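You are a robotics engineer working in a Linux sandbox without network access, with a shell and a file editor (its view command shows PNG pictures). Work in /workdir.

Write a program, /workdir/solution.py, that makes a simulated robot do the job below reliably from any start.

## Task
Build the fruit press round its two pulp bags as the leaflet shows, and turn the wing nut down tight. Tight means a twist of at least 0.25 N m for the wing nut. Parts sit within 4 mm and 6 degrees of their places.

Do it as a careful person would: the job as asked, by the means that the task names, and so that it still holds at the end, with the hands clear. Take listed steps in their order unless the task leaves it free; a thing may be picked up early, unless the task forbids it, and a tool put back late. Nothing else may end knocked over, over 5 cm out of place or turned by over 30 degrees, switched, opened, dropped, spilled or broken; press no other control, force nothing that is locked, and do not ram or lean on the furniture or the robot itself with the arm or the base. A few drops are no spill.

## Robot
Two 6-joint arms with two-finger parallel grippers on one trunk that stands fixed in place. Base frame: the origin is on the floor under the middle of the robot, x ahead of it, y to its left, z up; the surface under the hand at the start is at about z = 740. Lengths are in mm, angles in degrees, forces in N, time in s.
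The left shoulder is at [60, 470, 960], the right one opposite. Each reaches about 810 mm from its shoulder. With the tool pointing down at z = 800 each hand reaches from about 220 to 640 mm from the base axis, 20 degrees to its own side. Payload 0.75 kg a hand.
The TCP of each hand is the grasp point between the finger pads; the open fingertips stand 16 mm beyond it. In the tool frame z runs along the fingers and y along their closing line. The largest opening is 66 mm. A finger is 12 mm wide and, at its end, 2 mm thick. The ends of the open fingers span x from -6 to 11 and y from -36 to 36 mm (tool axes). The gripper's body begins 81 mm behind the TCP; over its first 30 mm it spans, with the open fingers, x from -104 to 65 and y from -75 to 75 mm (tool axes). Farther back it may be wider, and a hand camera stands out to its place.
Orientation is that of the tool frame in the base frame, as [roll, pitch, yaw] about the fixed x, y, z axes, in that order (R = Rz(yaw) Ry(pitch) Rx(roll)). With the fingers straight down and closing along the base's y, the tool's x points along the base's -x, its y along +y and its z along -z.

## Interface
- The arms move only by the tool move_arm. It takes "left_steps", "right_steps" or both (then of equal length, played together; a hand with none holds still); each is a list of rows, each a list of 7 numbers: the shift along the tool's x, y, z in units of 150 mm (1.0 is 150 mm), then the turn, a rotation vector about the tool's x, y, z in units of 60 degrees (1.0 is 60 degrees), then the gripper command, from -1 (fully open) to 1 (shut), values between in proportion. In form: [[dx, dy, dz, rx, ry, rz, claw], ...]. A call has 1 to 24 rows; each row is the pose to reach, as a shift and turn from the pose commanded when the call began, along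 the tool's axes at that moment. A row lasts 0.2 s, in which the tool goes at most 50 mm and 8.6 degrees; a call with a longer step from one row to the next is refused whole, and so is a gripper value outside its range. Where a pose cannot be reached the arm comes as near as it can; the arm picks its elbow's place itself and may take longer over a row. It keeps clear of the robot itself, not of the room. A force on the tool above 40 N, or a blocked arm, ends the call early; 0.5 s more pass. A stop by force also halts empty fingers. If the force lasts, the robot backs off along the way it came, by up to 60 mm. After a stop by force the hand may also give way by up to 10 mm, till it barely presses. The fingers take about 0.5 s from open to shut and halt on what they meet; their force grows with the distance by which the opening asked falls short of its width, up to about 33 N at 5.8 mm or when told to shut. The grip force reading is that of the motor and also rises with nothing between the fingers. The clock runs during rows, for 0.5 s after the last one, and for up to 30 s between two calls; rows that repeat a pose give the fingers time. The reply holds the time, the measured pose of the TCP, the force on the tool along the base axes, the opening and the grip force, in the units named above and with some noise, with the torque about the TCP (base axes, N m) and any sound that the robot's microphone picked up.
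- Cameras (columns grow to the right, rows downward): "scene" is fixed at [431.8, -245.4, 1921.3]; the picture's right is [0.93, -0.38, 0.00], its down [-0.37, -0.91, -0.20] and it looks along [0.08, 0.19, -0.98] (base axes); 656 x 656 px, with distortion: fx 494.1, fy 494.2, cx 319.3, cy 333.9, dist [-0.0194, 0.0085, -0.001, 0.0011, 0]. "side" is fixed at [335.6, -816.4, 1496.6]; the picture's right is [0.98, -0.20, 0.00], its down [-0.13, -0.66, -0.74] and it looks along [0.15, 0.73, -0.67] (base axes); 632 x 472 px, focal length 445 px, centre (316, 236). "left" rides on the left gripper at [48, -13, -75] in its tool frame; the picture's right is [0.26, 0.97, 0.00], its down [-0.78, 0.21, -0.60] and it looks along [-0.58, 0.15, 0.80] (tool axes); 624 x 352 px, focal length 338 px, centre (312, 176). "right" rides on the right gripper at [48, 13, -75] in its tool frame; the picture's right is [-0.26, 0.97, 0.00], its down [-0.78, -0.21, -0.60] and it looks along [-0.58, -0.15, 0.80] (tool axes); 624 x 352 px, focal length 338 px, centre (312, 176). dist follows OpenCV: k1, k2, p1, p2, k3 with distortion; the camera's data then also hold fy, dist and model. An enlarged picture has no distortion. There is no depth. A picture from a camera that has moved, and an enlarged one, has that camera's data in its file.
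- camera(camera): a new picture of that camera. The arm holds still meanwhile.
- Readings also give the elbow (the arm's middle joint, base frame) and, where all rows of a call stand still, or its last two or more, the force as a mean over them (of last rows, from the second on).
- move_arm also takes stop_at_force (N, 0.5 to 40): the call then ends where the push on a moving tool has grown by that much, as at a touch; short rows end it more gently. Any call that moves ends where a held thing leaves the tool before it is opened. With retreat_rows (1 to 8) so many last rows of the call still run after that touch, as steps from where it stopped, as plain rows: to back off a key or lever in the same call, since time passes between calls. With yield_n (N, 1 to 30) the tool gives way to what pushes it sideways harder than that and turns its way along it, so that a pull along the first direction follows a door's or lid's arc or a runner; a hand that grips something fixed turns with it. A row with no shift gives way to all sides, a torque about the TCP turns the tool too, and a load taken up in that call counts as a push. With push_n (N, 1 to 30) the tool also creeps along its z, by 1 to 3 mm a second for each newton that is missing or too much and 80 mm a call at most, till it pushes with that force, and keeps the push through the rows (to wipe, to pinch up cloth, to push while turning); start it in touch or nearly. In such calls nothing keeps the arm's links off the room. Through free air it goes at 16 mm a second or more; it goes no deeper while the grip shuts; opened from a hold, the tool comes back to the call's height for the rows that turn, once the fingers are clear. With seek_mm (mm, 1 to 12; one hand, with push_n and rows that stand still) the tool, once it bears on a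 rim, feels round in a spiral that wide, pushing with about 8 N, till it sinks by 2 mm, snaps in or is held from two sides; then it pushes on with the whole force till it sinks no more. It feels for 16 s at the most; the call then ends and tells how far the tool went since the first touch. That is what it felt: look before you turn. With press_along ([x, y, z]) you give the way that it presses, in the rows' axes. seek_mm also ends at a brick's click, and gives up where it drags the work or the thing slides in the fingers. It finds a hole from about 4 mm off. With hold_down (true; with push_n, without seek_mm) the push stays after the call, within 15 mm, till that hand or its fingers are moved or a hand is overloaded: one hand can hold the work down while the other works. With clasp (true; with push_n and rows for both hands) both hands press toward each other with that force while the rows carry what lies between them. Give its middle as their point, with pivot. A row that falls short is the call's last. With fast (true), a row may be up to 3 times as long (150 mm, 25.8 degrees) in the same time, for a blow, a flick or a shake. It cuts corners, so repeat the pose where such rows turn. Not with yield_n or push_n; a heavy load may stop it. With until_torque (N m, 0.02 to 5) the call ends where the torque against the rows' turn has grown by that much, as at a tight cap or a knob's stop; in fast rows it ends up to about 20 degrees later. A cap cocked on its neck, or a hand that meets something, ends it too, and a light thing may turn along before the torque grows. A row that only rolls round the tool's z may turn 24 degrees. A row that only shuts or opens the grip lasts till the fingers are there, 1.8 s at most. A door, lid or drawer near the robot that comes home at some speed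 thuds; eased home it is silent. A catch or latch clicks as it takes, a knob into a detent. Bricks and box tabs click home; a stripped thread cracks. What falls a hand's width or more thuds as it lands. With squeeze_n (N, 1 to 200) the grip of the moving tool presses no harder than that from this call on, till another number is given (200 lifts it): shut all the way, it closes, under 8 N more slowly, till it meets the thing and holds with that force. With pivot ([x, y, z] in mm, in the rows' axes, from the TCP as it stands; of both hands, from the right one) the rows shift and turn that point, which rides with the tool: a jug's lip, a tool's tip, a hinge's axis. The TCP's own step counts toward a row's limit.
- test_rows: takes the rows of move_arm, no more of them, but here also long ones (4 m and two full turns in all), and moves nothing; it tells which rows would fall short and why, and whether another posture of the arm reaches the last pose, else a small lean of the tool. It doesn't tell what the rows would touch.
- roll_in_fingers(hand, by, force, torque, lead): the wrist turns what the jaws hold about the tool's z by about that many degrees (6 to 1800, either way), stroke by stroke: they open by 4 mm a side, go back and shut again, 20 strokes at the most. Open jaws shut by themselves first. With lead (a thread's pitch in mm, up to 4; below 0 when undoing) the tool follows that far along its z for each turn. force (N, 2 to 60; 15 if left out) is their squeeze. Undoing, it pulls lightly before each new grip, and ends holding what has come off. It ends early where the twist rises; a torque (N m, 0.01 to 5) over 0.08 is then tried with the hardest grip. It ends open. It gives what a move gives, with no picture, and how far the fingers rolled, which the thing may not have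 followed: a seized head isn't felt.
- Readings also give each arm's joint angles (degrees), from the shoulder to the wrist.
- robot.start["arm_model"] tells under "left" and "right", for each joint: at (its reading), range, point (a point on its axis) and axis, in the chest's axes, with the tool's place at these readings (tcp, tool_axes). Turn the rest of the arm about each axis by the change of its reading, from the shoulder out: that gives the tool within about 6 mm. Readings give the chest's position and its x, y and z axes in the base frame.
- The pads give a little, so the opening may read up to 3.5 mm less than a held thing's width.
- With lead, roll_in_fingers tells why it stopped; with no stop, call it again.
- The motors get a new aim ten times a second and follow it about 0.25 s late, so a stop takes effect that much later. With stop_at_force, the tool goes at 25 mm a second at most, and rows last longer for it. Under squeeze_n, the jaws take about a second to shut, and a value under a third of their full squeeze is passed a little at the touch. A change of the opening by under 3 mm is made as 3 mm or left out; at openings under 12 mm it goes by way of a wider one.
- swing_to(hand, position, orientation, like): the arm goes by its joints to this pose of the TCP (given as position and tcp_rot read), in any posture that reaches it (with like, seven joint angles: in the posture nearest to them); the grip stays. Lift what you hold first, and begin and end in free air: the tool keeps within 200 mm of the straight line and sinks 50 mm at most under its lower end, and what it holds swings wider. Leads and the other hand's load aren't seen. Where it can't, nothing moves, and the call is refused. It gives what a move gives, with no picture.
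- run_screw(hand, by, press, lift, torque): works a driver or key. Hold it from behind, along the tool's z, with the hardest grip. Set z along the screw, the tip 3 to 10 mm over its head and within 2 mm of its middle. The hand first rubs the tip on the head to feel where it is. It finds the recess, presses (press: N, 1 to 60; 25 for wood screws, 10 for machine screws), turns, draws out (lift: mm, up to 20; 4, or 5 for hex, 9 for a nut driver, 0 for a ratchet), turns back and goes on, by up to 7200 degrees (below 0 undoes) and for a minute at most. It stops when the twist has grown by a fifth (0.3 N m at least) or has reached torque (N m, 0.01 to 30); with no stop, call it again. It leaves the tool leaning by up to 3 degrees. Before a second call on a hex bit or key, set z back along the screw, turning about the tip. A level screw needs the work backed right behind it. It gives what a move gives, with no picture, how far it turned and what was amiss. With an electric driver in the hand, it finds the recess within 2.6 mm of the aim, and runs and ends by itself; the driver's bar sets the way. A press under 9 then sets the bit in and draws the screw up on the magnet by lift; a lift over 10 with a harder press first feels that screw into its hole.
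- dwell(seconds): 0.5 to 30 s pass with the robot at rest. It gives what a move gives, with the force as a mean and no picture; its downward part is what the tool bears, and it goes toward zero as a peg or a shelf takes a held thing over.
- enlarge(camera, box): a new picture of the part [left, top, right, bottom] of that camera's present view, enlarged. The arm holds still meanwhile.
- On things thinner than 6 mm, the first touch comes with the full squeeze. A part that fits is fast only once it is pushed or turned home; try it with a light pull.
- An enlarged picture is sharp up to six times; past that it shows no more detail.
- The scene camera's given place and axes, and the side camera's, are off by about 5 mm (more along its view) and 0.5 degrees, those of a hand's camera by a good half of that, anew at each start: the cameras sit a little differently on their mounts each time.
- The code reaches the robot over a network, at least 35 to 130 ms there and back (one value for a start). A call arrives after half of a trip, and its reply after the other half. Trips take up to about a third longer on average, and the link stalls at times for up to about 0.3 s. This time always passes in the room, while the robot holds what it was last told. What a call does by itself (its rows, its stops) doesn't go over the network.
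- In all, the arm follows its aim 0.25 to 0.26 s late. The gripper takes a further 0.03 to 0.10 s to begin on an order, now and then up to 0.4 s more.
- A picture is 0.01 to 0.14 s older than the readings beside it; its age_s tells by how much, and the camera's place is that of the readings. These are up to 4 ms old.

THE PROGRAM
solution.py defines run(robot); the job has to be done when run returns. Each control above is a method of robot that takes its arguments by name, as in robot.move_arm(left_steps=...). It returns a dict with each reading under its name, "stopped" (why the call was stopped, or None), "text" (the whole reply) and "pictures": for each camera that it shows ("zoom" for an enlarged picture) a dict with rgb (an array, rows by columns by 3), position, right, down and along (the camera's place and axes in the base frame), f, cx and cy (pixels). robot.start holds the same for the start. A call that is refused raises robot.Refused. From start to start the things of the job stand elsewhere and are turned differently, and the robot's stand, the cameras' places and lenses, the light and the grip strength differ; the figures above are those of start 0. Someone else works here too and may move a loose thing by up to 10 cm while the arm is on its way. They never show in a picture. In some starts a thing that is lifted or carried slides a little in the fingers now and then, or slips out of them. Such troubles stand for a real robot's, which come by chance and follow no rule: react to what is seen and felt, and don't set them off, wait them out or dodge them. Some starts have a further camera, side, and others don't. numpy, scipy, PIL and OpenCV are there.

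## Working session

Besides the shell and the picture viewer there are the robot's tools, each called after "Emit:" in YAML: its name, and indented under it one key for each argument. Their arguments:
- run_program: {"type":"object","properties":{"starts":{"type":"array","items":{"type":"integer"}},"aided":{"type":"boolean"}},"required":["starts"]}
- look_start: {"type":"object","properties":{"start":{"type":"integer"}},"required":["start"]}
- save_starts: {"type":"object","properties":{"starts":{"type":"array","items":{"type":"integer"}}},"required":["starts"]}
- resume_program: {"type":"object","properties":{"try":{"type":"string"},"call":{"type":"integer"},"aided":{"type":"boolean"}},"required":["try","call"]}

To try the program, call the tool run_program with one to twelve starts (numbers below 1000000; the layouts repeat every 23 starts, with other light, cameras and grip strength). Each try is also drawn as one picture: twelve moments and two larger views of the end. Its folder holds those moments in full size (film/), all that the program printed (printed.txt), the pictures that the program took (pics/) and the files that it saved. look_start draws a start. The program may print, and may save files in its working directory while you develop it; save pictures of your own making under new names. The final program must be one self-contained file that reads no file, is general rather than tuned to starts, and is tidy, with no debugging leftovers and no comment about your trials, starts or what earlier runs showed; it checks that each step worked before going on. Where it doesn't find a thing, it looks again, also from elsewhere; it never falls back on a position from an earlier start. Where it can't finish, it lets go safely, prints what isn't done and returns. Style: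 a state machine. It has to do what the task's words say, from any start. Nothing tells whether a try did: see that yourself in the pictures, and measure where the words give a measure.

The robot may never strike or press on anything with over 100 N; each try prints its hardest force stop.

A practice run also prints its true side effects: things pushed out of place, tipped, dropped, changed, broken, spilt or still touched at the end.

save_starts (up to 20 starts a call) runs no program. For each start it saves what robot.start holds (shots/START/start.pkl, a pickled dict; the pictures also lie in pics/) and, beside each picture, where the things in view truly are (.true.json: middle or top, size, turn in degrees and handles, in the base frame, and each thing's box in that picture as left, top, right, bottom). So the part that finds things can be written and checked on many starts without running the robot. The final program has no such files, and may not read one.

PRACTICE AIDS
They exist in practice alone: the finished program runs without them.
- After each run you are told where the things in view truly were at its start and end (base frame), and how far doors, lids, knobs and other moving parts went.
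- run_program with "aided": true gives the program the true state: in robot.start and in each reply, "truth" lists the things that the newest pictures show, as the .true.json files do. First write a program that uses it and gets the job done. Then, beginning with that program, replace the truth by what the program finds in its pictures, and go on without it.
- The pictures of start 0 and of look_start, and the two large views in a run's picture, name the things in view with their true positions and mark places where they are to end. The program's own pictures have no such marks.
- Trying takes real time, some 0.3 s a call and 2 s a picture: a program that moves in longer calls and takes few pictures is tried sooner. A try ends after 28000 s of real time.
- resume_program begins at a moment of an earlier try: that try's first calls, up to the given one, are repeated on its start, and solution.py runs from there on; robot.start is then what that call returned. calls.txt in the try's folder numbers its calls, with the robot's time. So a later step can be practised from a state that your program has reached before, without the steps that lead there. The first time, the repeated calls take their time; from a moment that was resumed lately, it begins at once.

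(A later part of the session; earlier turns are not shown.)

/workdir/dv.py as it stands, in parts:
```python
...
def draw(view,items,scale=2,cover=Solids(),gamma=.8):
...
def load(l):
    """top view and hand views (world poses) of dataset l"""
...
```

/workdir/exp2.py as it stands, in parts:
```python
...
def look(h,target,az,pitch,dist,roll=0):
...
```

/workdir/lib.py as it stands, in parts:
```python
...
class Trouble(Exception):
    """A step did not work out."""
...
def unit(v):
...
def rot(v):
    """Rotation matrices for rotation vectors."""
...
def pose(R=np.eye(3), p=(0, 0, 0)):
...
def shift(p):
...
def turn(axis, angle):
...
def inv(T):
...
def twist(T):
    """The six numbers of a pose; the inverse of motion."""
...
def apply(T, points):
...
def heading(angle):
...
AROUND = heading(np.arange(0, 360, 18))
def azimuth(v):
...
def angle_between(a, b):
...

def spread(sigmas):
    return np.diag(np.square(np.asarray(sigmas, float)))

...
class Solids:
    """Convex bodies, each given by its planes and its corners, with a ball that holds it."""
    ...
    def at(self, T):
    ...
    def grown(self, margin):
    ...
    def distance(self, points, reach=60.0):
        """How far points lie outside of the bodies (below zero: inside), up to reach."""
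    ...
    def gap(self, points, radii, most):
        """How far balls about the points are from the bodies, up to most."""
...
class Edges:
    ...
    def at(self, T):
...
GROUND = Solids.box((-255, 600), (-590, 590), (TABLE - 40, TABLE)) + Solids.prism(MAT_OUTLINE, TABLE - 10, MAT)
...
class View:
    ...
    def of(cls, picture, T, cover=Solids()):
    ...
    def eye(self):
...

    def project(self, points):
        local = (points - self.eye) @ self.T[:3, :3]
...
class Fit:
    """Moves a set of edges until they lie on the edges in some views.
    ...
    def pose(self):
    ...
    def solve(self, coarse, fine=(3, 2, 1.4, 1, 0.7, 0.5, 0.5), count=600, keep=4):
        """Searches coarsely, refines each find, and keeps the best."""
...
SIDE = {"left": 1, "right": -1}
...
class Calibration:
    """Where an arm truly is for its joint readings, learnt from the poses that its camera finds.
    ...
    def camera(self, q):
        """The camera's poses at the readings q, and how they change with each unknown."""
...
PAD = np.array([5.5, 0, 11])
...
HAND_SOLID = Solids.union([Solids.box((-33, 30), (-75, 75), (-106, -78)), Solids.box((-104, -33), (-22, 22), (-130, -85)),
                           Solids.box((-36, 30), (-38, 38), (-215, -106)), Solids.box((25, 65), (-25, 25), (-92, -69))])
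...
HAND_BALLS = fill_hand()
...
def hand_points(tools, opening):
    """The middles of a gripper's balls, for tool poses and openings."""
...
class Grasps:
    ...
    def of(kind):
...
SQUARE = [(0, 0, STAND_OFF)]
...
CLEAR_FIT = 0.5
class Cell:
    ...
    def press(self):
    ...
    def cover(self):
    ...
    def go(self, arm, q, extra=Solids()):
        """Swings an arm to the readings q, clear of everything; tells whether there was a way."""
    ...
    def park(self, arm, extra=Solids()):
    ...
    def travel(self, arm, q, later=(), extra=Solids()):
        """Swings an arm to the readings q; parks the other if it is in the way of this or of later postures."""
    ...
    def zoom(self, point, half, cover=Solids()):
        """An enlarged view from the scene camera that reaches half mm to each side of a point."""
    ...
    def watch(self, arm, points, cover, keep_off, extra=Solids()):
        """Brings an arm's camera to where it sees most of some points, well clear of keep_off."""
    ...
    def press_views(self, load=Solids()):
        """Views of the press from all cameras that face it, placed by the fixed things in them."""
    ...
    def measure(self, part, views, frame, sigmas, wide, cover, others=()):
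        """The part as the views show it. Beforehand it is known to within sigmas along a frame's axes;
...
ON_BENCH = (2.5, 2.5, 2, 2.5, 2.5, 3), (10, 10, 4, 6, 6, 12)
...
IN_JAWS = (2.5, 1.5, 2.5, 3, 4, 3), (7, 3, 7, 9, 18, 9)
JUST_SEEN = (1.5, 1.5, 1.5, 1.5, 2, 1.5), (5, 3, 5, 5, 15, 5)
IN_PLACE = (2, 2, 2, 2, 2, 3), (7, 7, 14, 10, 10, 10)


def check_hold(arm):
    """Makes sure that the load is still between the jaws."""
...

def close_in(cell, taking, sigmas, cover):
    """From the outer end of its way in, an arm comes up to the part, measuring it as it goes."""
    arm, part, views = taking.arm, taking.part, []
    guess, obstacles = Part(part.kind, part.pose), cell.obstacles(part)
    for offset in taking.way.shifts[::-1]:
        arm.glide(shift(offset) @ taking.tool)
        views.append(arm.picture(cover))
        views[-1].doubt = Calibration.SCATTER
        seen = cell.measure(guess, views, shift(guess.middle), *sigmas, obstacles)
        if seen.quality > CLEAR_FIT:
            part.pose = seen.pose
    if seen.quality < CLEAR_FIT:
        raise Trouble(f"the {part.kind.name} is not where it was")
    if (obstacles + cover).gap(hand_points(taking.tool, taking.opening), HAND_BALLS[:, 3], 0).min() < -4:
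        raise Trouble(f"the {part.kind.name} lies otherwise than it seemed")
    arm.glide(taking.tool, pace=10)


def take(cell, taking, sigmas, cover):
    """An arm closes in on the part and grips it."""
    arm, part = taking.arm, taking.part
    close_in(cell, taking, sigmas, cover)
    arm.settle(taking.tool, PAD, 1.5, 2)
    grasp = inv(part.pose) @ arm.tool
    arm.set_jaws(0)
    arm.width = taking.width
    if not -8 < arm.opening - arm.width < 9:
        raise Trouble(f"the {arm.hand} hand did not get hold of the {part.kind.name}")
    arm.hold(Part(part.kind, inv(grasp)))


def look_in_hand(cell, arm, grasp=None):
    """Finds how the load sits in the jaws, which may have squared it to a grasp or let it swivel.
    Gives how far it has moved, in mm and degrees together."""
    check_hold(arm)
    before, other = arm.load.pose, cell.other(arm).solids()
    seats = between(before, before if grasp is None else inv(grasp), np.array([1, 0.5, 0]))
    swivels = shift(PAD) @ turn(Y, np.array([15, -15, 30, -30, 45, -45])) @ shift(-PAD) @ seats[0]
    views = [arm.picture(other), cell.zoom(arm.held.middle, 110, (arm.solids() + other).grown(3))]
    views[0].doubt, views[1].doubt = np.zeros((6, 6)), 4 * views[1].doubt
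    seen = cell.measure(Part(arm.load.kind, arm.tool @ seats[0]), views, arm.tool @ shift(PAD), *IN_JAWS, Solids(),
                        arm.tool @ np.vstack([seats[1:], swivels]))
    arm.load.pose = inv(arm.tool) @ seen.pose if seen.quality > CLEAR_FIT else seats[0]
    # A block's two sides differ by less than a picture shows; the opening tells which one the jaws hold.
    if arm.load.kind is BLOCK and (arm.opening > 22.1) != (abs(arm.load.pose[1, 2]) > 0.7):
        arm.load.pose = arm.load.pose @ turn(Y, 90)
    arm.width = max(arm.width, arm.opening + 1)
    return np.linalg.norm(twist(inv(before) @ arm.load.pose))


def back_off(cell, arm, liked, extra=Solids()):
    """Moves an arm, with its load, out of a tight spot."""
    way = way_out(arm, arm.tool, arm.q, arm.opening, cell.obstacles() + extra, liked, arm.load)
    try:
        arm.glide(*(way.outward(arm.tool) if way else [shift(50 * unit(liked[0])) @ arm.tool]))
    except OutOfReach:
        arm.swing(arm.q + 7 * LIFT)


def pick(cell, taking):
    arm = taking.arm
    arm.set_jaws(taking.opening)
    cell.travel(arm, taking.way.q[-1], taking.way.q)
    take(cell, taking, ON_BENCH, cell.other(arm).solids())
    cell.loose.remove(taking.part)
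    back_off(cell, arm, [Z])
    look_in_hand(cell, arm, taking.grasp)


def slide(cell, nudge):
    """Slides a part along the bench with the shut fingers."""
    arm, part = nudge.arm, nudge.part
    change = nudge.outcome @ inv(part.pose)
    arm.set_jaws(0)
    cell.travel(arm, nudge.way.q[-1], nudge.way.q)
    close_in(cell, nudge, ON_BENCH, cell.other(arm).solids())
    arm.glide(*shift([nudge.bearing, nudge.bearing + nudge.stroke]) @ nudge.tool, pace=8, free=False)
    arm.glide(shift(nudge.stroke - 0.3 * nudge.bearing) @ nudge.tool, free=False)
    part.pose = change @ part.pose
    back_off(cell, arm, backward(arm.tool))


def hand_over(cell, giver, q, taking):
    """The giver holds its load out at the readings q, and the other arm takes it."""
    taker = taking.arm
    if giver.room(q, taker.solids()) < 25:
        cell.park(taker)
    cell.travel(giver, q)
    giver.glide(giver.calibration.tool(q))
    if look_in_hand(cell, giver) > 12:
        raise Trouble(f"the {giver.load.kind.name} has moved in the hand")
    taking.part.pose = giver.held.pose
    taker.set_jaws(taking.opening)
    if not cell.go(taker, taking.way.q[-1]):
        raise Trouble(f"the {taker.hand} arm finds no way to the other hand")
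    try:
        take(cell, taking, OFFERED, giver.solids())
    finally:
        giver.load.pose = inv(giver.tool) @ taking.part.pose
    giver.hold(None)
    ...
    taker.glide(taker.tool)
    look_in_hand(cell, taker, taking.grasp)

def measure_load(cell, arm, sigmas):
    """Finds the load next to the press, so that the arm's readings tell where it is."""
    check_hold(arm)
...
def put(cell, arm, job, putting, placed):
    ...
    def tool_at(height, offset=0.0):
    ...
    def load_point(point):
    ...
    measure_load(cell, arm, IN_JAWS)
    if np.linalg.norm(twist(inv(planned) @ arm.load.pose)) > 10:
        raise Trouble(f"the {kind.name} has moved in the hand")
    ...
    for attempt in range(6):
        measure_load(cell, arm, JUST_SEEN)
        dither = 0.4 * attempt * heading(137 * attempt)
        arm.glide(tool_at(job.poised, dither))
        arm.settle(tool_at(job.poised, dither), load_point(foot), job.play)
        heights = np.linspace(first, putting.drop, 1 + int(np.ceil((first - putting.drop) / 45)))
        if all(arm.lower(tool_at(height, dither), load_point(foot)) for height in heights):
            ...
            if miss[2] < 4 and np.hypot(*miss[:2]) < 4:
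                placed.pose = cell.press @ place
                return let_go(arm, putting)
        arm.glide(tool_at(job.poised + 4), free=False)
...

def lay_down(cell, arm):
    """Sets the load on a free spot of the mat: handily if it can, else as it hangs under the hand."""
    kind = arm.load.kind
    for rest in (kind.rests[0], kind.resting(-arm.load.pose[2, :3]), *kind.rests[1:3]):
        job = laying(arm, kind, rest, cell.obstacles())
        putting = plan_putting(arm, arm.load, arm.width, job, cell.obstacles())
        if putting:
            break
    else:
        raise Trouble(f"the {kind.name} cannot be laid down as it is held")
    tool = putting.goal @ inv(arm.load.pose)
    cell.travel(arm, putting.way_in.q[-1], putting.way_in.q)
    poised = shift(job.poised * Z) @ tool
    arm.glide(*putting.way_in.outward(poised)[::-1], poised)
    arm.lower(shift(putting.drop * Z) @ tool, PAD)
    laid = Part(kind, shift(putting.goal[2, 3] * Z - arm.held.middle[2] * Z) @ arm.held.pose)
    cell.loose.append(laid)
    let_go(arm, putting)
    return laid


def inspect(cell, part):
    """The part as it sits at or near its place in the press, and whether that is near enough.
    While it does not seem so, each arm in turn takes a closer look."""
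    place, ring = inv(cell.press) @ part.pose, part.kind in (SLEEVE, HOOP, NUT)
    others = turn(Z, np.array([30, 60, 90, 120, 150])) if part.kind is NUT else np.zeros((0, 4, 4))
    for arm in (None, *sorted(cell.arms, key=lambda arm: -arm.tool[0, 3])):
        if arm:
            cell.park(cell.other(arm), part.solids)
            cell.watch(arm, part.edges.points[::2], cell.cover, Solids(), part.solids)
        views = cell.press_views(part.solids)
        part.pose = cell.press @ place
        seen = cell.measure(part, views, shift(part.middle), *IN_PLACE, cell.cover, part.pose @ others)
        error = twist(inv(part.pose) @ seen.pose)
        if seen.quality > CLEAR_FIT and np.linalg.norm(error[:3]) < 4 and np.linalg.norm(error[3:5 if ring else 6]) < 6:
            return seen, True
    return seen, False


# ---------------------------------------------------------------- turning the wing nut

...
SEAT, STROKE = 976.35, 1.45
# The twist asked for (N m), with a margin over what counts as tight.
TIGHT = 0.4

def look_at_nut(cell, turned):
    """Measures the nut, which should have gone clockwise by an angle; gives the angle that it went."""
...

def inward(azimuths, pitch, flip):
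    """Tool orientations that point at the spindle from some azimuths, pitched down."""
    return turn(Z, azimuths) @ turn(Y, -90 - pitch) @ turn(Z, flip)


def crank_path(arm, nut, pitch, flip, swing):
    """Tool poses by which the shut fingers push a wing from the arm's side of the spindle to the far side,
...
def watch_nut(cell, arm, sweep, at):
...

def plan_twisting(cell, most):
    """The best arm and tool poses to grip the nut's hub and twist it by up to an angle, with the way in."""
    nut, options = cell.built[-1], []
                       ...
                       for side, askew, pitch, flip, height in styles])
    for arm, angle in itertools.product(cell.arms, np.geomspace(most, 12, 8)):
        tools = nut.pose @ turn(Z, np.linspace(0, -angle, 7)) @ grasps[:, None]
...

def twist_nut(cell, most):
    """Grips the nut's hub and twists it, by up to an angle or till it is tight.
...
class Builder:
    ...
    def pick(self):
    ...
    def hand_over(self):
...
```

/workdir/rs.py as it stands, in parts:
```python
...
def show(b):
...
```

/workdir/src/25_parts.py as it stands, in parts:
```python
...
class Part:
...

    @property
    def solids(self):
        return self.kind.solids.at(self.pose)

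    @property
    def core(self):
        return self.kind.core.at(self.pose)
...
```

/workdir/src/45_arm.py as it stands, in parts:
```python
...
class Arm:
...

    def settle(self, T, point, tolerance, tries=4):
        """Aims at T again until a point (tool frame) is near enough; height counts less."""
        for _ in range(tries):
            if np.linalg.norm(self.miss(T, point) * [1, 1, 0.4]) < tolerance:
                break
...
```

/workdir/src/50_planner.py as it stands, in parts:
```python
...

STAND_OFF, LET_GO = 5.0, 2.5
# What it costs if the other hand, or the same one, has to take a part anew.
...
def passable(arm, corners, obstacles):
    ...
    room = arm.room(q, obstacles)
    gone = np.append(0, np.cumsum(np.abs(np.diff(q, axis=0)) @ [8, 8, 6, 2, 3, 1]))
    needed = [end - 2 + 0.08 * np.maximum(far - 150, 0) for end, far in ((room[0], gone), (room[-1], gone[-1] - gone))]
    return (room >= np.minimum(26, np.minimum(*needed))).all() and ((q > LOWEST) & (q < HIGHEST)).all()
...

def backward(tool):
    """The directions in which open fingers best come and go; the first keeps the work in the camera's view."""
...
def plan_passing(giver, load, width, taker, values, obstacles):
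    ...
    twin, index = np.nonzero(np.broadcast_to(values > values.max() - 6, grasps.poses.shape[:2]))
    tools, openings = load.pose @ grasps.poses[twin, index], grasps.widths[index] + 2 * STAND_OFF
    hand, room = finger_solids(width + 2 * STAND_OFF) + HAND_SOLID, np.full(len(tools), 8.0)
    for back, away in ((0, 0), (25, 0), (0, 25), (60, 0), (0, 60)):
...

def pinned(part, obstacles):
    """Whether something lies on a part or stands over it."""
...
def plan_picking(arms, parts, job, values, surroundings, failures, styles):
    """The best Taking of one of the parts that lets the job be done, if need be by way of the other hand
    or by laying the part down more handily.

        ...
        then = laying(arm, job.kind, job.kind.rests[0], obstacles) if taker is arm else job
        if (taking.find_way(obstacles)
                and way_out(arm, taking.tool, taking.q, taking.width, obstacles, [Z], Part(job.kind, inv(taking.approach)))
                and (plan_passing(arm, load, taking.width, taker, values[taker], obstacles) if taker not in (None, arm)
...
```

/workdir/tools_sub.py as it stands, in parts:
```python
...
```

```bash
cd /workdir && cat > src/52_nudging.py <<'E'


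# ---------------------------------------------------------------- planning to move a part with the fingertips

FINGERTIP, HOVER = np.array([5.5, 0, 16]), 7.0
# Parts under this weight may be dragged along the bench by their top, and passed to and fro.
LIGHT = 0.06
# Standing a bag up: how far it has turned, how far the fingertips are from the edge that it turns on
# (as a part of the first distance), and how hard they press down and draw.
TIPPING = np.array([(0, 1, 8, 0), (0, 1, 8, 3), (15, 0.99, 6, 1), (30, 0.97, 3.5, 0), (45, 0.95, 2, 0),
                    (60, 0.92, 2, 0), (75, 0.9, 2, 0), (88, 0.88, 2, 0)])


class Nudge(Taking):
    """How the fingertips move a part without holding it. They come to it like in a Taking, go through
    shifts from there, exerting a force at each, and leave it at the pose outcome."""

    def __init__(self, arm, part, tool, opening, q, score, shifts, forces, outcome):
        super().__init__(arm, part, inv(part.pose) @ tool, None, opening, 0.0, q, score)
        self.shifts, self.forces, self.outcome = np.array(shifts), np.array(forces), outcome


def flats(part):
    """Spots on a part, with their normals, that are wide enough for a fingertip."""
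    spots, normals = apply(part.pose, part.kind.points), part.kind.normals @ part.pose[:3, :3].T
    around = 7 * unit(np.cross(normals[:, None], np.vstack([np.eye(3), -np.eye(3)])))
    wide = part.solids.distance((spots - 3 * normals)[:, None] + around, 1).max(1) < 0
    return spots[wide], normals[wide]


def handholds(part, count=12):
    """Spots far apart, with their normals, to drag a light part by its top or to push a part by its side."""
    spots, normals = flats(part)
    height = GROUND.distance(spots)
    good = (((normals[:, 2] > 0.65) & (part.kind.weight < LIGHT))
            | ((np.abs(normals[:, 2]) < 0.3) & (height > 11) & (height < 28)))
    spots, normals, chosen = spots[good], normals[good], [0][:good.sum()]
    while len(chosen) < min(count, len(spots)):
        chosen.append(np.linalg.norm(spots[:, None] - spots[chosen], axis=2).min(1).argmax())
    return zip(spots[chosen], normals[chosen])


def slides(part, spot, strokes, steps=8):
    """A part's poses (stroke, step) while a fingertip that sticks to a spot on it makes straight strokes."""
    gyration = 0.72 * ((part.points - part.middle)[:, :2] ** 2).sum(1).max()
    poses = [part.pose + np.zeros((len(strokes), 1, 1))]
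    for step in range(steps):
        contact = spot + strokes * step / steps
        lever = (contact - poses[-1][:, :3, 3]) * [1, 1, 0]
        spin = np.cross(lever, strokes / steps)[:, 2] / (gyration + (lever ** 2).sum(1))
        poses.append(shift(contact + strokes / steps) @ turn(Z, np.degrees(spin)) @ shift(-contact) @ poses[-1])
    return np.stack(poses[1:], 1)


def unhindered(part, poses, obstacles):
    """Whether a part can go through the poses (last stack axis) without running into anything."""
    barrier = obstacles + GROUND
    sunk = np.minimum(barrier.distance(apply(part.pose, part.kind.dots), 0), 0)
    return (barrier.distance(apply(poses, part.kind.dots), 0) - sunk).min((-1, -2)) > -1.5


def stroking(arm, part, spot, normal, strokes, outcomes, obstacles):
    """For each stroke the best Nudge, if any, by which the shut fingers make it from a spot on a part."""
    aims = (turn(Z, azimuth(part.middle - arm.shoulder) + np.arange(-100, 101, 20))[:, None, None]
            @ turn(Y, np.arange(120, 181, 12))[:, None] @ turn(Z, np.array([0, 180, 90, -90]))).reshape(-1, 4, 4)
    tools, touch = shift(spot + HOVER * normal) @ aims @ shift(-FINGERTIP), -HOVER * normal
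    scores = appraise(arm, tools[:, None], 0.0, obstacles + part.solids)[0] + np.abs(aims[:, 2, 0]) - 2 * aims[:, :3, 2] @ normal
    tools, on_top = tools[ranked(scores, 24)[::2]], normal[2] > 0.5
    for stroke, outcome in zip(strokes, outcomes):
        scores, q = appraise(arm, shift(touch + np.outer((0, 0.3, 0.65, 1), stroke)) @ tools[:, None], 0.0, obstacles)
        for i in ranked(scores - 0.1 * np.arange(len(tools)), 1):
            yield Nudge(arm, part, tools[i], 0.0, q[i], scores[i] - np.linalg.norm(stroke) / 40,
                        [touch, touch + stroke, stroke], on_top * np.array([-6 * Z, 2 * unit(stroke) - 6 * Z, 0 * Z]), outcome)


def slidings(arm, part, obstacles):
    """The Nudges by which an arm can slide a part along the bench."""
    for spot, normal in handholds(part):
        ways = AROUND[AROUND @ (spot - part.middle) > -20] if normal[2] > 0.5 else heading(azimuth(-normal) + np.array([0, 20, -20]))
        strokes = np.vstack([length * ways for length in (30, 55, 85, 120)])
        poses = slides(part, spot, strokes)
        free = unhindered(part, poses, obstacles) & (poses[:, -1, 0, 3] > -200) & (np.abs(poses[:, -1, 1, 3]) < 520)
        yield from stroking(arm, part, spot, normal, strokes[free], poses[free, -1], obstacles)


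def fallen(part):
    """Whether a part is a bag that lies on a side, where it is too wide for the jaws."""
    return part.kind is BAG and abs(part.pose[2, 2]) < 0.4


def tippings(arm, part, obstacles):
    """The Nudges that stand a fallen bag on an end: two fingertips press on it near that end and draw it over."""
    angles, radii, down, along = TIPPING.T
    pitches, flips = np.array(list(itertools.product((50, 42, 58, 66), (0, 180)))).T
    for way in np.outer((1, -1), part.pose[:3, 2])[:2 * fallen(part)]:
        ahead, up = unit(way * [1, 1, 0]), unit(Z - way[2] * way)
        hinge, axis = part.middle + 43 * way - 19.5 * up, np.cross(Z, ahead)
        tips = hinge + radii[:, None] * (rot(np.outer(angles, axis)) @ (42 * up - 13 * way))
        poses = shift(hinge) @ turn(axis, np.linspace(0, angle_between(way, -Z), 7)) @ shift(-hinge) @ part.pose
        foot = apply(poses[-1], part.kind.corners)
        foot = foot[foot[:, 2] < poses[-1, 2, 3]]
        if not unhindered(part, shift(4 * Z) @ poses[1:], obstacles.grown(3)) or np.ptp(GROUND.distance(foot + 14 * Z)) > 4:
            continue
        shifts = np.vstack([tips, tips[-1] + 15 * ahead + 8 * Z]) - tips[0] - HOVER * Z
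        tools = shift(tips[0] + HOVER * Z) @ pointing(azimuth(ahead), pitches, flips) @ shift(-FINGERTIP)
        scores, q = appraise(arm, shift(shifts[[0, 3, 5, 7, 8]]) @ tools[:, None], 24.0, obstacles)
        forces = np.vstack([np.outer(along, ahead) - np.outer(down, Z), 0 * Z])
        scores = scores - np.abs(pitches - 50) / 10
        yield from (Nudge(arm, part, tools[i], 24.0, q[i], scores[i], shifts, forces, poses[-1]) for i in ranked(scores, 2))


def prospect(arms, nudge, obstacles):
    """How handily a part will lie after a Nudge."""
    moved = Part(nudge.part.kind, nudge.outcome)
    if fallen(moved):
        ease = max((then.score for arm in arms for then in tippings(arm, moved, obstacles)), default=-12) - 20
    else:
        ease = np.sort(pick_options(nudge.arm, moved, obstacles, *SQUARE[0])[0] + Grasps.of(moved.kind).merits)[-40:].clip(-12).mean()
    return (ease + obstacles.distance(moved.points, 40).mean() / 4 - 10 * pinned(moved, obstacles)
            - max(np.linalg.norm(moved.middle - nudge.arm.shoulder) - 600, 0) / 8)


def plan_nudging(arms, parts, job, values, surroundings, failures):
    """The Nudge after which one of the parts is best to be taken, or else lies most handily; None if there is none."""
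    nudges = [nudge for part in parts for arm in arms if np.linalg.norm(part.middle - arm.shoulder) < 830
              for sort in (tippings, slidings) for nudge in sort(arm, part, surroundings(part))]
    distinct = {}
    for nudge in nudges:
        nudge.score -= 7 * likeness(nudge.tool, failures)
    for nudge in sorted(nudges, key=lambda nudge: nudge.score):
        distinct[tuple((twist(nudge.outcome @ inv(nudge.part.pose) @ shift(nudge.part.middle)) / 14).round())] = nudge
    ranking = sorted(distinct.values(), key=lambda nudge: -nudge.score - prospect(arms, nudge, surroundings(nudge.part)))
    possible = [nudge for nudge in ranking[:25] if nudge.find_way(surroundings(nudge.part))]
    return next((nudge for nudge in possible[:10]
                 if plan_picking(arms, [Part(job.kind, nudge.outcome)], job, values,
                                 lambda _: surroundings(nudge.part), [], SQUARE)), next(iter(possible), None))


def plan_adjusting(arms, part, goal, obstacles):
    """The best Nudge that drags a part in the press by its top to a goal close by; None if there is none.
    From its trailing end, a tall part is least likely to tip."""
    spots, normals = flats(part)
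    nudges, way = [], unit((goal[:3, 3] - part.middle) * [1, 1, 0])
    for spot in spots[normals[:, 2] > 0.9]:
        stroke = (apply(goal @ inv(part.pose), spot[None]) - spot) * [1, 1, 0]
        outcomes = slides(part, spot, stroke)[:, -1]
        left = np.linalg.norm(apply(outcomes[0] - goal, part.kind.corners)[:, :2], axis=1).max()
        for nudge in (nudge for arm in arms for nudge in stroking(arm, part, spot, Z, stroke, outcomes, obstacles)):
            nudge.score -= 2 * left + (spot - part.middle) @ way / 8
            nudges.append(nudge)
    return next((nudge for nudge in sorted(nudges, key=lambda nudge: -nudge.score)[:10] if nudge.find_way(obstacles)), None)
E
cat > tmp/e2.py <<'E'
from tools_sub import *
sub('75','''def inward(azimuths, pitch, flip):
    """Tool orientations that point at the spindle from some azimuths, pitched down."""
    return turn(Z, azimuths) @ turn(Y, -90 - pitch) @ turn(Z, flip)


''','')
sub('75','inward(','pointing(',0)
sub('50','''def backward(tool):''','''def pointing(azimuths, pitch, flip):
    """Tool orientations that point inward from some azimuths, pitched down, with the closing line level."""
    return turn(Z, azimuths) @ turn(Y, -90 - pitch) @ turn(Z, flip)


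def backward(tool):''')
# hand-over
sub('50','STAND_OFF, LET_GO = 5.0, 2.5','''# How far each finger stands off a part before taking it from the bench or the other hand, and after letting it go.
STAND_OFF, RECEIVING, LET_GO = 5.0, 8.0, 2.5''')
sub('50','grasps.widths[index] + 2 * STAND_OFF\n    hand, room','grasps.widths[index] + 2 * RECEIVING\n    hand, room')
sub('50','''def pinned(part, obstacles):''','''def plan_lending(giver, load, width, taker, values, obstacles):
    """A passing after which the giver can take the part back with a grasp of good value; None if there is none."""
    passing = plan_passing(giver, load, width, taker, Grasps.of(load.kind).merits, obstacles)
    lent = passing and Part(load.kind, inv(passing[1].grasp))
    return passing if passing and plan_passing(taker, lent, passing[1].width, giver, values, obstacles) else None


def plan_showing(arm, obstacles):
    """Two tool poses in free air in which the scene camera sees a load from the side, and the readings at the first."""
    spots = np.array(list(itertools.product((330, 380), SIDE[arm.hand] * np.array([20, 120]), (1040, 1090))))
    turns = turn(Z, -SIDE[arm.hand] * np.arange(0, 91, 30))[:, None, None] @ turn(Y, 100) @ turn(
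        Z, np.array([(90, 40), (90, 140), (-90, -40), (-90, -140)]))
    paths = (arm.calibration.base @ shift(spots)[:, None, None, None] @ turns).reshape(-1, 2, 4, 4)
    scores, q = appraise(arm, paths, arm.opening, obstacles)
    scores = scores + obstacles.distance(paths[:, 0, :3, 3], 130) / 10
    if not np.isfinite(scores.max()):
        raise Trouble(f"the {arm.hand} arm has no room to show what it holds")
    return paths[scores.argmax()], q[scores.argmax()]


def pinned(part, obstacles):''')
sub('50','''        if (taking.find_way(obstacles)
                and way_out''','''        if (taking.find_way(obstacles)
                and way_out''')
sub('50','''    @property
    def poised(self):''','''    @property
    def middle(self):
        return self.goals[0, :3, 3]

    @property
    def poised(self):''')
sub('50','''    or by laying the part down more handily.''','''    or by taking the part anew with the same one.''')

# skills
swap('70','def close_in(','def back_off(','''def close_in(cell, taking, sigmas, cover):
    """From the outer end of its way in, an arm comes up to the part, measuring it as it goes.
    The farther the part seems to be from where it was, the more clearly it has to show."""
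    arm, part, views = taking.arm, taking.part, []
    guess, obstacles = Part(part.kind, part.pose), cell.obstacles(part)
    for offset in taking.way.shifts[::-1]:
        arm.glide(shift(offset) @ taking.tool)
        views.append(arm.picture(cover))
        views[-1].doubt = Calibration.SCATTER
        seen = cell.measure(guess, views, shift(guess.middle), *sigmas, obstacles)
        found = seen.quality > CLEAR_FIT + np.interp(np.linalg.norm(seen.middle - guess.middle), (10, 20), (0, 0.2))
        if found:
            part.pose = seen.pose
    if not found:
        raise Trouble(f"the {part.kind.name} is not where it was")
    if (obstacles + cover).gap(hand_points(taking.tool, taking.opening), HAND_BALLS[:, 3], 0).min() < -4:
        raise Trouble(f"the {part.kind.name} lies otherwise than it seemed")
    arm.settle(shift(taking.way.shifts[0]) @ taking.tool, PAD, 3.0, 3, 1.0)
    arm.glide(taking.tool, pace=10)


def take(cell, taking, sigmas, cover):
    """An arm closes in on the part and grips it."""
    arm, part = taking.arm, taking.part
    close_in(cell, taking, sigmas, cover)
    arm.settle(taking.tool, PAD, 1.5, 2)
    if np.linalg.norm(arm.miss(taking.tool, PAD)) > 7:
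        raise Trouble(f"the {arm.hand} hand meets something on its way to the {part.kind.name}")
    grasp = inv(part.pose) @ arm.tool
    arm.set_jaws(0)
    arm.width = taking.width
    if not -8 < arm.opening - arm.width < 9:
        raise Trouble(f"the {arm.hand} hand did not get hold of the {part.kind.name}")
    arm.hold(Part(part.kind, inv(grasp)))


def load_views(cell, arm):
    """Views of the load from the hand's own camera and from the scene camera."""
    check_hold(arm)
    other = cell.other(arm).solids()
    views = [arm.picture(other), cell.zoom(arm.held.middle, 120, (arm.solids() + other).grown(3))]
    views[0].doubt, views[1].doubt = np.zeros((6, 6)), 4 * views[1].doubt
    return views


def seat(arm, T):
    """Notes that the load is at the world pose T."""
    arm.load.pose, arm.width = inv(arm.tool) @ T, max(arm.width, arm.opening + 1)
    # A block's two sides differ by less than a picture shows; the opening tells which one the jaws hold.
    if arm.load.kind is BLOCK and (arm.opening > 22.1) != (abs(arm.load.pose[1, 2]) > 0.7):
        arm.load.pose = arm.load.pose @ turn(Y, 90)


def look_in_hand(cell, arm, grasp=None):
    """Finds how the load sits in the jaws, which may have squared it to a grasp.
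    Tells whether it shows clearly, and much as it was when they shut."""
    views, before = load_views(cell, arm), arm.load.pose
    expected = Part(arm.load.kind, arm.tool @ (before if grasp is None else inv(grasp)))
    seen = cell.measure(expected, views, arm.tool @ shift(PAD), *IN_JAWS, Solids())
    seat(arm, seen.pose if seen.quality > CLEAR_FIT else expected.pose)
    return seen.quality > CLEAR_FIT and gone(arm.tool @ before, seen.pose) < 12


def examine(cell, arm):
    """Holds the load out in two postures, and finds it however it has swivelled or slid in the jaws."""
    cell.park(cell.other(arm))
    tools, q = plan_showing(arm, cell.obstacles())
    cell.travel(arm, q)
    views = []
    for tool in tools:
        before = arm.tool
        arm.glide(tool, spin=7)
        for view in views:
            view.move(arm.tool @ inv(before))
        views += load_views(cell, arm)
    kind, pad = arm.load.kind, arm.tool @ shift(PAD)
    fits = {angle: Fit(kind.edges, pad @ turn(Y, angle) @ inv(pad) @ arm.held.pose, views, pad, spread(ASTRAY),
                       body=kind.core).solve((6, 4, 3, 2), count=480, keep=2) for angle in range(-180, 180, 15)}
    worth = {fit: fit.merit - 0.2 * fit.count - abs(angle) / 25 for angle, fit in fits.items()
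             if HAND_SOLID.distance(apply(inv(arm.tool) @ fit.pose, kind.dots), 0).min() > -3}
    best = max(worth, key=worth.get, default=None)
    if not best or best.quality < CLEAR_FIT * kind.contrast:
        raise Trouble(f"the {kind.name} does not show clearly in the hand")
    seat(arm, best.pose)


''')
sub('70','IN_PLACE = (2, 2, 2, 2, 2, 3), (7, 7, 14, 10, 10, 10)','''IN_PLACE = (2, 2, 2, 2, 2, 3), (7, 7, 14, 10, 10, 10)
# How far off a part may be that has slipped in the jaws, and a stave in its slot.
ASTRAY, LEANING = (8, 2, 8, 5, 7, 5), (1.5, 1.5, 0.5, 1.5, 1.5, 2)''')
swap('70','def pick(','def hand_over(','''def pick(cell, taking):
    """Picks a part up; tells whether it sits in the jaws as planned."""
    arm = taking.arm
    arm.set_jaws(taking.opening)
    cell.travel(arm, taking.way.q[-1], taking.way.q)
    take(cell, taking, ON_BENCH, cell.other(arm).solids())
    cell.loose.remove(taking.part)
    back_off(cell, arm, [Z])
    return look_in_hand(cell, arm, taking.grasp)


def hover(cell, nudge, sigmas):
    """Brings the fingertips to just off the part."""
    arm = nudge.arm
    arm.set_jaws(nudge.opening)
    cell.travel(arm, nudge.way.q[-1], nudge.way.q)
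    close_in(cell, nudge, sigmas, cell.other(arm).solids())
    arm.settle(nudge.tool, FINGERTIP, 1.5, 2)


def nudge_part(cell, nudge):
    """Slides a part along the bench, or stands it up."""
    arm, part = nudge.arm, nudge.part
    change = nudge.outcome @ inv(part.pose)
    hover(cell, nudge, ON_BENCH)
    arm.glide(*shift(nudge.shifts) @ nudge.tool, pace=6, forces=nudge.forces)
    part.pose = change @ part.pose
    back_off(cell, arm, backward(arm.tool), bodies([part] * (part not in cell.loose)))


def adjust(cell, nudge, goal):
    """Drags a part in the press to its goal, aiming farther and farther till the fingertips have got there."""
    arm, part = nudge.arm, nudge.part
    hover(cell, nudge, IN_PLACE)
    arm.glide(shift(nudge.shifts[0]) @ nudge.tool, pace=6, forces=nudge.forces[0])
    tip = apply(arm.tool, FINGERTIP[None])
    aim = there = shift((apply(goal @ inv(part.pose), tip) - tip)[0] * [1, 1, 0]) @ arm.tool
    for _ in range(12):
        arm.glide(aim, forces=nudge.forces[0])
        miss = arm.miss(there, FINGERTIP) * [1, 1, 0]
        if np.linalg.norm(miss) < 0.8:
            break
        aim = shift(-miss) @ aim
    arm.glide(arm.tool, forces=nudge.forces[0])
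    arm.glide(arm.tool, shift(HOVER * Z) @ arm.tool, forces=0 * Z)
    back_off(cell, arm, backward(arm.tool), part.solids)


''')
sub('70','''    back_off(cell, arm, backward(arm.tool), bodies([part] * (part not in cell.loose)))''','''    back_off(cell, arm, backward(arm.tool))''')
sub('70','''    """The giver holds its load out at the readings q, and the other arm takes it."""''','''    """The giver holds its load out at the readings q, and the other arm takes it; tells whether it sits as planned."""''')
sub('70','if look_in_hand(cell, giver) > 12:','if not look_in_hand(cell, giver):')
sub('70','    look_in_hand(cell, taker, taking.grasp)','    return look_in_hand(cell, taker, taking.grasp)')
sub('70','''so that the arm's readings tell where it is."""''','''so that the arm's readings tell where it is; gives the views."""''')
sub('70','''    arm.load.pose = inv(arm.tool) @ seen.pose


def let_go''','''    arm.load.pose = inv(arm.tool) @ seen.pose
    return views


def standing_out(cell, views, cover):
    """The directions from the spindle to the staves, first to the one whose top stands out farthest."""
    def reach(stave):
        others = cover + bodies(part for part in cell.built if part is not stave)
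        fit = Fit(STAVE.edges, stave.pose, views, shift(stave.middle), spread(LEANING), others, STAVE.core)
        corners = apply(inv(cell.press) @ fit.solve((4, 3, 2), count=240).pose, STAVE.corners)
        return np.hypot(*corners[corners[:, 2] > stave.middle[2], :2].T).max()

    staves = sorted((part for part in cell.built if part.kind is STAVE), key=reach, reverse=True)
    return [unit((stave.middle - cell.press[:3, 3]) * [1, 1, 0]) for stave in staves]


def gather_staves(arm, tool, way, beyond):
    """Brings the hoop down tilted, outside of the stave in the direction way, draws that stave inward,
    and levels the hoop over the others. With the tool at tool, the hoop would be in its place."""
    middle = (tool @ arm.load.pose)[:3, 3]
    for tilt, offset, height in ((6, 4.5, 26), (6, 4.5, 16), (6, -beyond, 16), (0, -beyond, 10)):
        T = shift(middle + offset * way + height * Z) @ turn(np.cross(Z, way), tilt) @ shift(-middle) @ tool
        arm.glide(T, pace=5, spin=2, free=tilt > 0)
        if tilt:
            arm.settle(T, arm.load.middle, 1.3, 2, 0.6)


def let_go''')
sub('70','if np.linalg.norm(twist(inv(planned) @ arm.load.pose)) > 10:','if gone(planned, arm.load.pose) > 10:')
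sub('70','''        measure_load(cell, arm, JUST_SEEN)
        dither = 0.4 * attempt * heading(137 * attempt)
        arm.glide(tool_at(job.poised, dither))
        arm.settle(tool_at(job.poised, dither), load_point(foot), job.play)
''','''        views, dither = measure_load(cell, arm, JUST_SEEN), 0.4 * attempt * heading(137 * attempt)
        if kind is HOOP and attempt != 2:
            gather_staves(arm, tool_at(0), standing_out(cell, views, arm.held.solids)[attempt // 4], 0.5 * attempt)
        else:
            arm.glide(tool_at(job.poised, dither))
            arm.settle(tool_at(job.poised, dither), load_point(foot), job.play)
''')
sub('70','''                placed.pose = cell.press @ place
''','''                if kind is BAG:
                    arm.settle(tool_at(putting.drop, -DRIFT * unit(arm.tool[:3, 2] * [1, 1, 0])), load_point(foot), 1.0, 2)
                placed.pose = cell.press @ place
''')
sub('70','''ASTRAY, LEANING = (8, 2, 8, 5, 7, 5), (1.5, 1.5, 0.5, 1.5, 1.5, 2)''','''ASTRAY, LEANING = (8, 2, 8, 5, 7, 5), (1.5, 1.5, 0.5, 1.5, 1.5, 2)
# How far a bag drifts away from the hand as it drops into the press.
DRIFT = 1.2''')
swap('70','def lay_down(','',"""def lay_down(cell, arm):
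    \"\"\"Sets the load on a free spot of the mat: handily if it can, else as it hangs under the hand.\"\"\"
    kind = arm.load.kind
    hanging = kind.resting(-arm.load.pose[2, :3])
    for rest in (kind.rests[0], hanging, *kind.rests[1:3], shift(15 * Z) @ hanging):
        job = laying(arm, kind, rest, cell.obstacles())
        putting = plan_putting(arm, arm.load, arm.width, job, cell.obstacles())
        if putting:
            break
    else:
        raise Trouble(f"the {kind.name} cannot be laid down as it is held")
    tool = putting.goal @ inv(arm.load.pose)
    cell.travel(arm, putting.way_in.q[-1], putting.way_in.q)
    poised = shift(job.poised * Z) @ tool
    arm.glide(*putting.way_in.outward(poised)[::-1], poised)
    arm.glide(shift(putting.drop * Z) @ tool, pace=7, free=False)
    laid = Part(kind, shift(putting.goal[2, 3] * Z - arm.held.middle[2] * Z) @ arm.held.pose)
    cell.loose.append(laid)
    let_go(arm, putting)
    return laid


def misfit(seen, goal):
    \"\"\"How far a part is off its goal, as parts of what is allowed: along the level, and in all.
    Heights show least well, and a ring may have any turn.\"\"\"
    x, y, z, roll, pitch, yaw = twist(inv(shift(goal[:3, 3])) @ seen.pose @ inv(pose(goal[:3, :3])))
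    yaw, z = yaw * (seen.kind not in (SLEEVE, HOOP, NUT)), max(abs(z) - 1.2, 0)
    return max(np.hypot(x, y) / 4, abs(yaw) / 6), max(np.linalg.norm([x, y, z]) / 4, np.linalg.norm([roll, pitch, yaw]) / 6)


def inspect(cell, part):
    \"\"\"The part as it sits at or near its place in the press. While it does not seem to sit well,
    each arm in turn takes a closer look.\"\"\"
    place = inv(cell.press) @ part.pose
    others = turn(Z, np.array([30, 60, 90, 120, 150])) if part.kind is NUT else np.zeros((0, 4, 4))
    for arm in (None, *sorted(cell.arms, key=lambda arm: -arm.tool[0, 3])):
        if arm:
            cell.park(cell.other(arm), part.solids)
            cell.watch(arm, part.edges.points[::2], cell.cover, Solids(), part.solids)
        views = cell.press_views(part.solids)
        part.pose = cell.press @ place
        seen = cell.measure(part, views, shift(part.middle), *IN_PLACE, cell.cover, part.pose @ others)
        if seen.quality > CLEAR_FIT and misfit(seen, part.pose)[1] < (1 if arm or part.kind in SHIFTABLE else WELL):
            break
    return seen
""")
sub('70','''DRIFT = 1.2''','''DRIFT = 1.2
# The parts that can be shifted once they lie in the press, and the misfit up to which a part sits well.
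SHIFTABLE, WELL = (BAG, BOARD, BLOCK), 0.7''')
sub('45','''    def settle(self, T, point, tolerance, tries=4):
        """Aims at T again until a point (tool frame) is near enough; height counts less."""
        for _ in range(tries):
            if np.linalg.norm(self.miss(T, point) * [1, 1, 0.4]) < tolerance:''','''    def settle(self, T, point, tolerance, tries=4, height=0.4):
        """Aims at T again until a point (tool frame) is near enough; height tells how much its height counts."""
        for _ in range(tries):
            if np.linalg.norm(self.miss(T, point) * [1, 1, height]) < tolerance:''')
sub('10','''def spread(sigmas):''','''def gone(A, B):
    """How far one pose is from another, in mm and degrees together."""
    return np.linalg.norm(twist(inv(A) @ B))


def spread(sigmas):''')
sub('50','''    gone = np.append(0, np.cumsum(np.abs(np.diff(q, axis=0)) @ [8, 8, 6, 2, 3, 1]))
    needed = [end - 2 + 0.08 * np.maximum(far - 150, 0) for end, far in ((room[0], gone), (room[-1], gone[-1] - gone))]''','''    along = np.append(0, np.cumsum(np.abs(np.diff(q, axis=0)) @ [8, 8, 6, 2, 3, 1]))
    needed = [end - 2 + 0.08 * np.maximum(far - 150, 0) for end, far in ((room[0], along), (room[-1], along[-1] - along))]''')
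sub('30','''    def project(self, points):''','''    def move(self, T):
        """Moves the camera and its cover along with what it shows."""
        self.T, self.cover = T @ self.T, self.cover.at(T)

    def project(self, points):''')

# nut
sub('75','''# The twist asked for (N m), with a margin over what counts as tight.
TIGHT = 0.4''','''# The twist asked for (N m), with a margin over what counts as tight, and the angle of one twist of the hand.
TIGHT, TWIST = 0.4, 70.0''')
sub('75','''def plan_twisting(cell, most):
    """The best arm and tool poses to grip the nut's hub and twist it by up to an angle, with the way in."""''','''def plan_twisting(cell):
    """The best arm and grasp to twist the nut by its hub, with the way in and the angle that the hand can go."""''')
sub('75','np.geomspace(most, 12, 8)','np.linspace(TWIST, 20, 6)')
swap('75','def twist_nut(','','''def twist_nut(cell):
    """Grips the nut's hub and twists it as far as the hand can go, or till it is tight: then the jaws slide
    on the hub and bear on the wings. Gives the angles that the hand and the nut went, and whether the torque
    ended the twist."""
    arm, grasp, way, angle = plan_twisting(cell)
    nut, turns = cell.built[-1], turn(Z, -np.linspace(4, angle, 23))
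    arm.set_jaws(44)
    sweep = [*arm.follow(nut.pose @ turns[::4] @ grasp, way.q[0]), *way.q]
    cell.travel(arm, way.q[-1], sweep)
    watch_nut(cell, arm, sweep, way.q[1])
    arm.glide(shift(way.shifts[0]) @ nut.pose @ grasp)
    look_at_nut(cell, 0)
    start = shift(nut.middle) @ turn(Z, azimuth(nut.pose[:, 0]))
    arm.settle(shift(way.shifts[0]) @ start @ grasp, PAD, 3.0, 3, 1.0)
    arm.glide(start @ grasp, pace=10)
    arm.settle(start @ grasp, PAD, 1.2)
    arm.set_jaws(0)
    if abs(arm.opening - 34) > 6:
        raise Trouble("the hand did not get hold of the nut")
    gripped, resisted = arm.tool, False
    tools = start @ turns @ inv(start) @ gripped
    try:
        arm.glide(tools[0], spin=2, free=False)
        arm.glide(*tools[1:], spin=6, free=False, until_torque=TIGHT)
    except Stopped as stop:
        resisted = "torque" in str(stop)
    turned = -twist(arm.tool @ inv(gripped))[5]
    if resisted or arm.opening > 35:
        arm.glide(start @ turn(Z, 4) @ inv(start) @ arm.tool, free=False)
    arm.set_jaws(max(arm.opening, 34) + 12)
    back_off(cell, arm, [Z])
    return turned, look_at_nut(cell, turned), resisted
''')
E
PYTHONPATH=. python tmp/e2.py
```

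```text
(no output)
```

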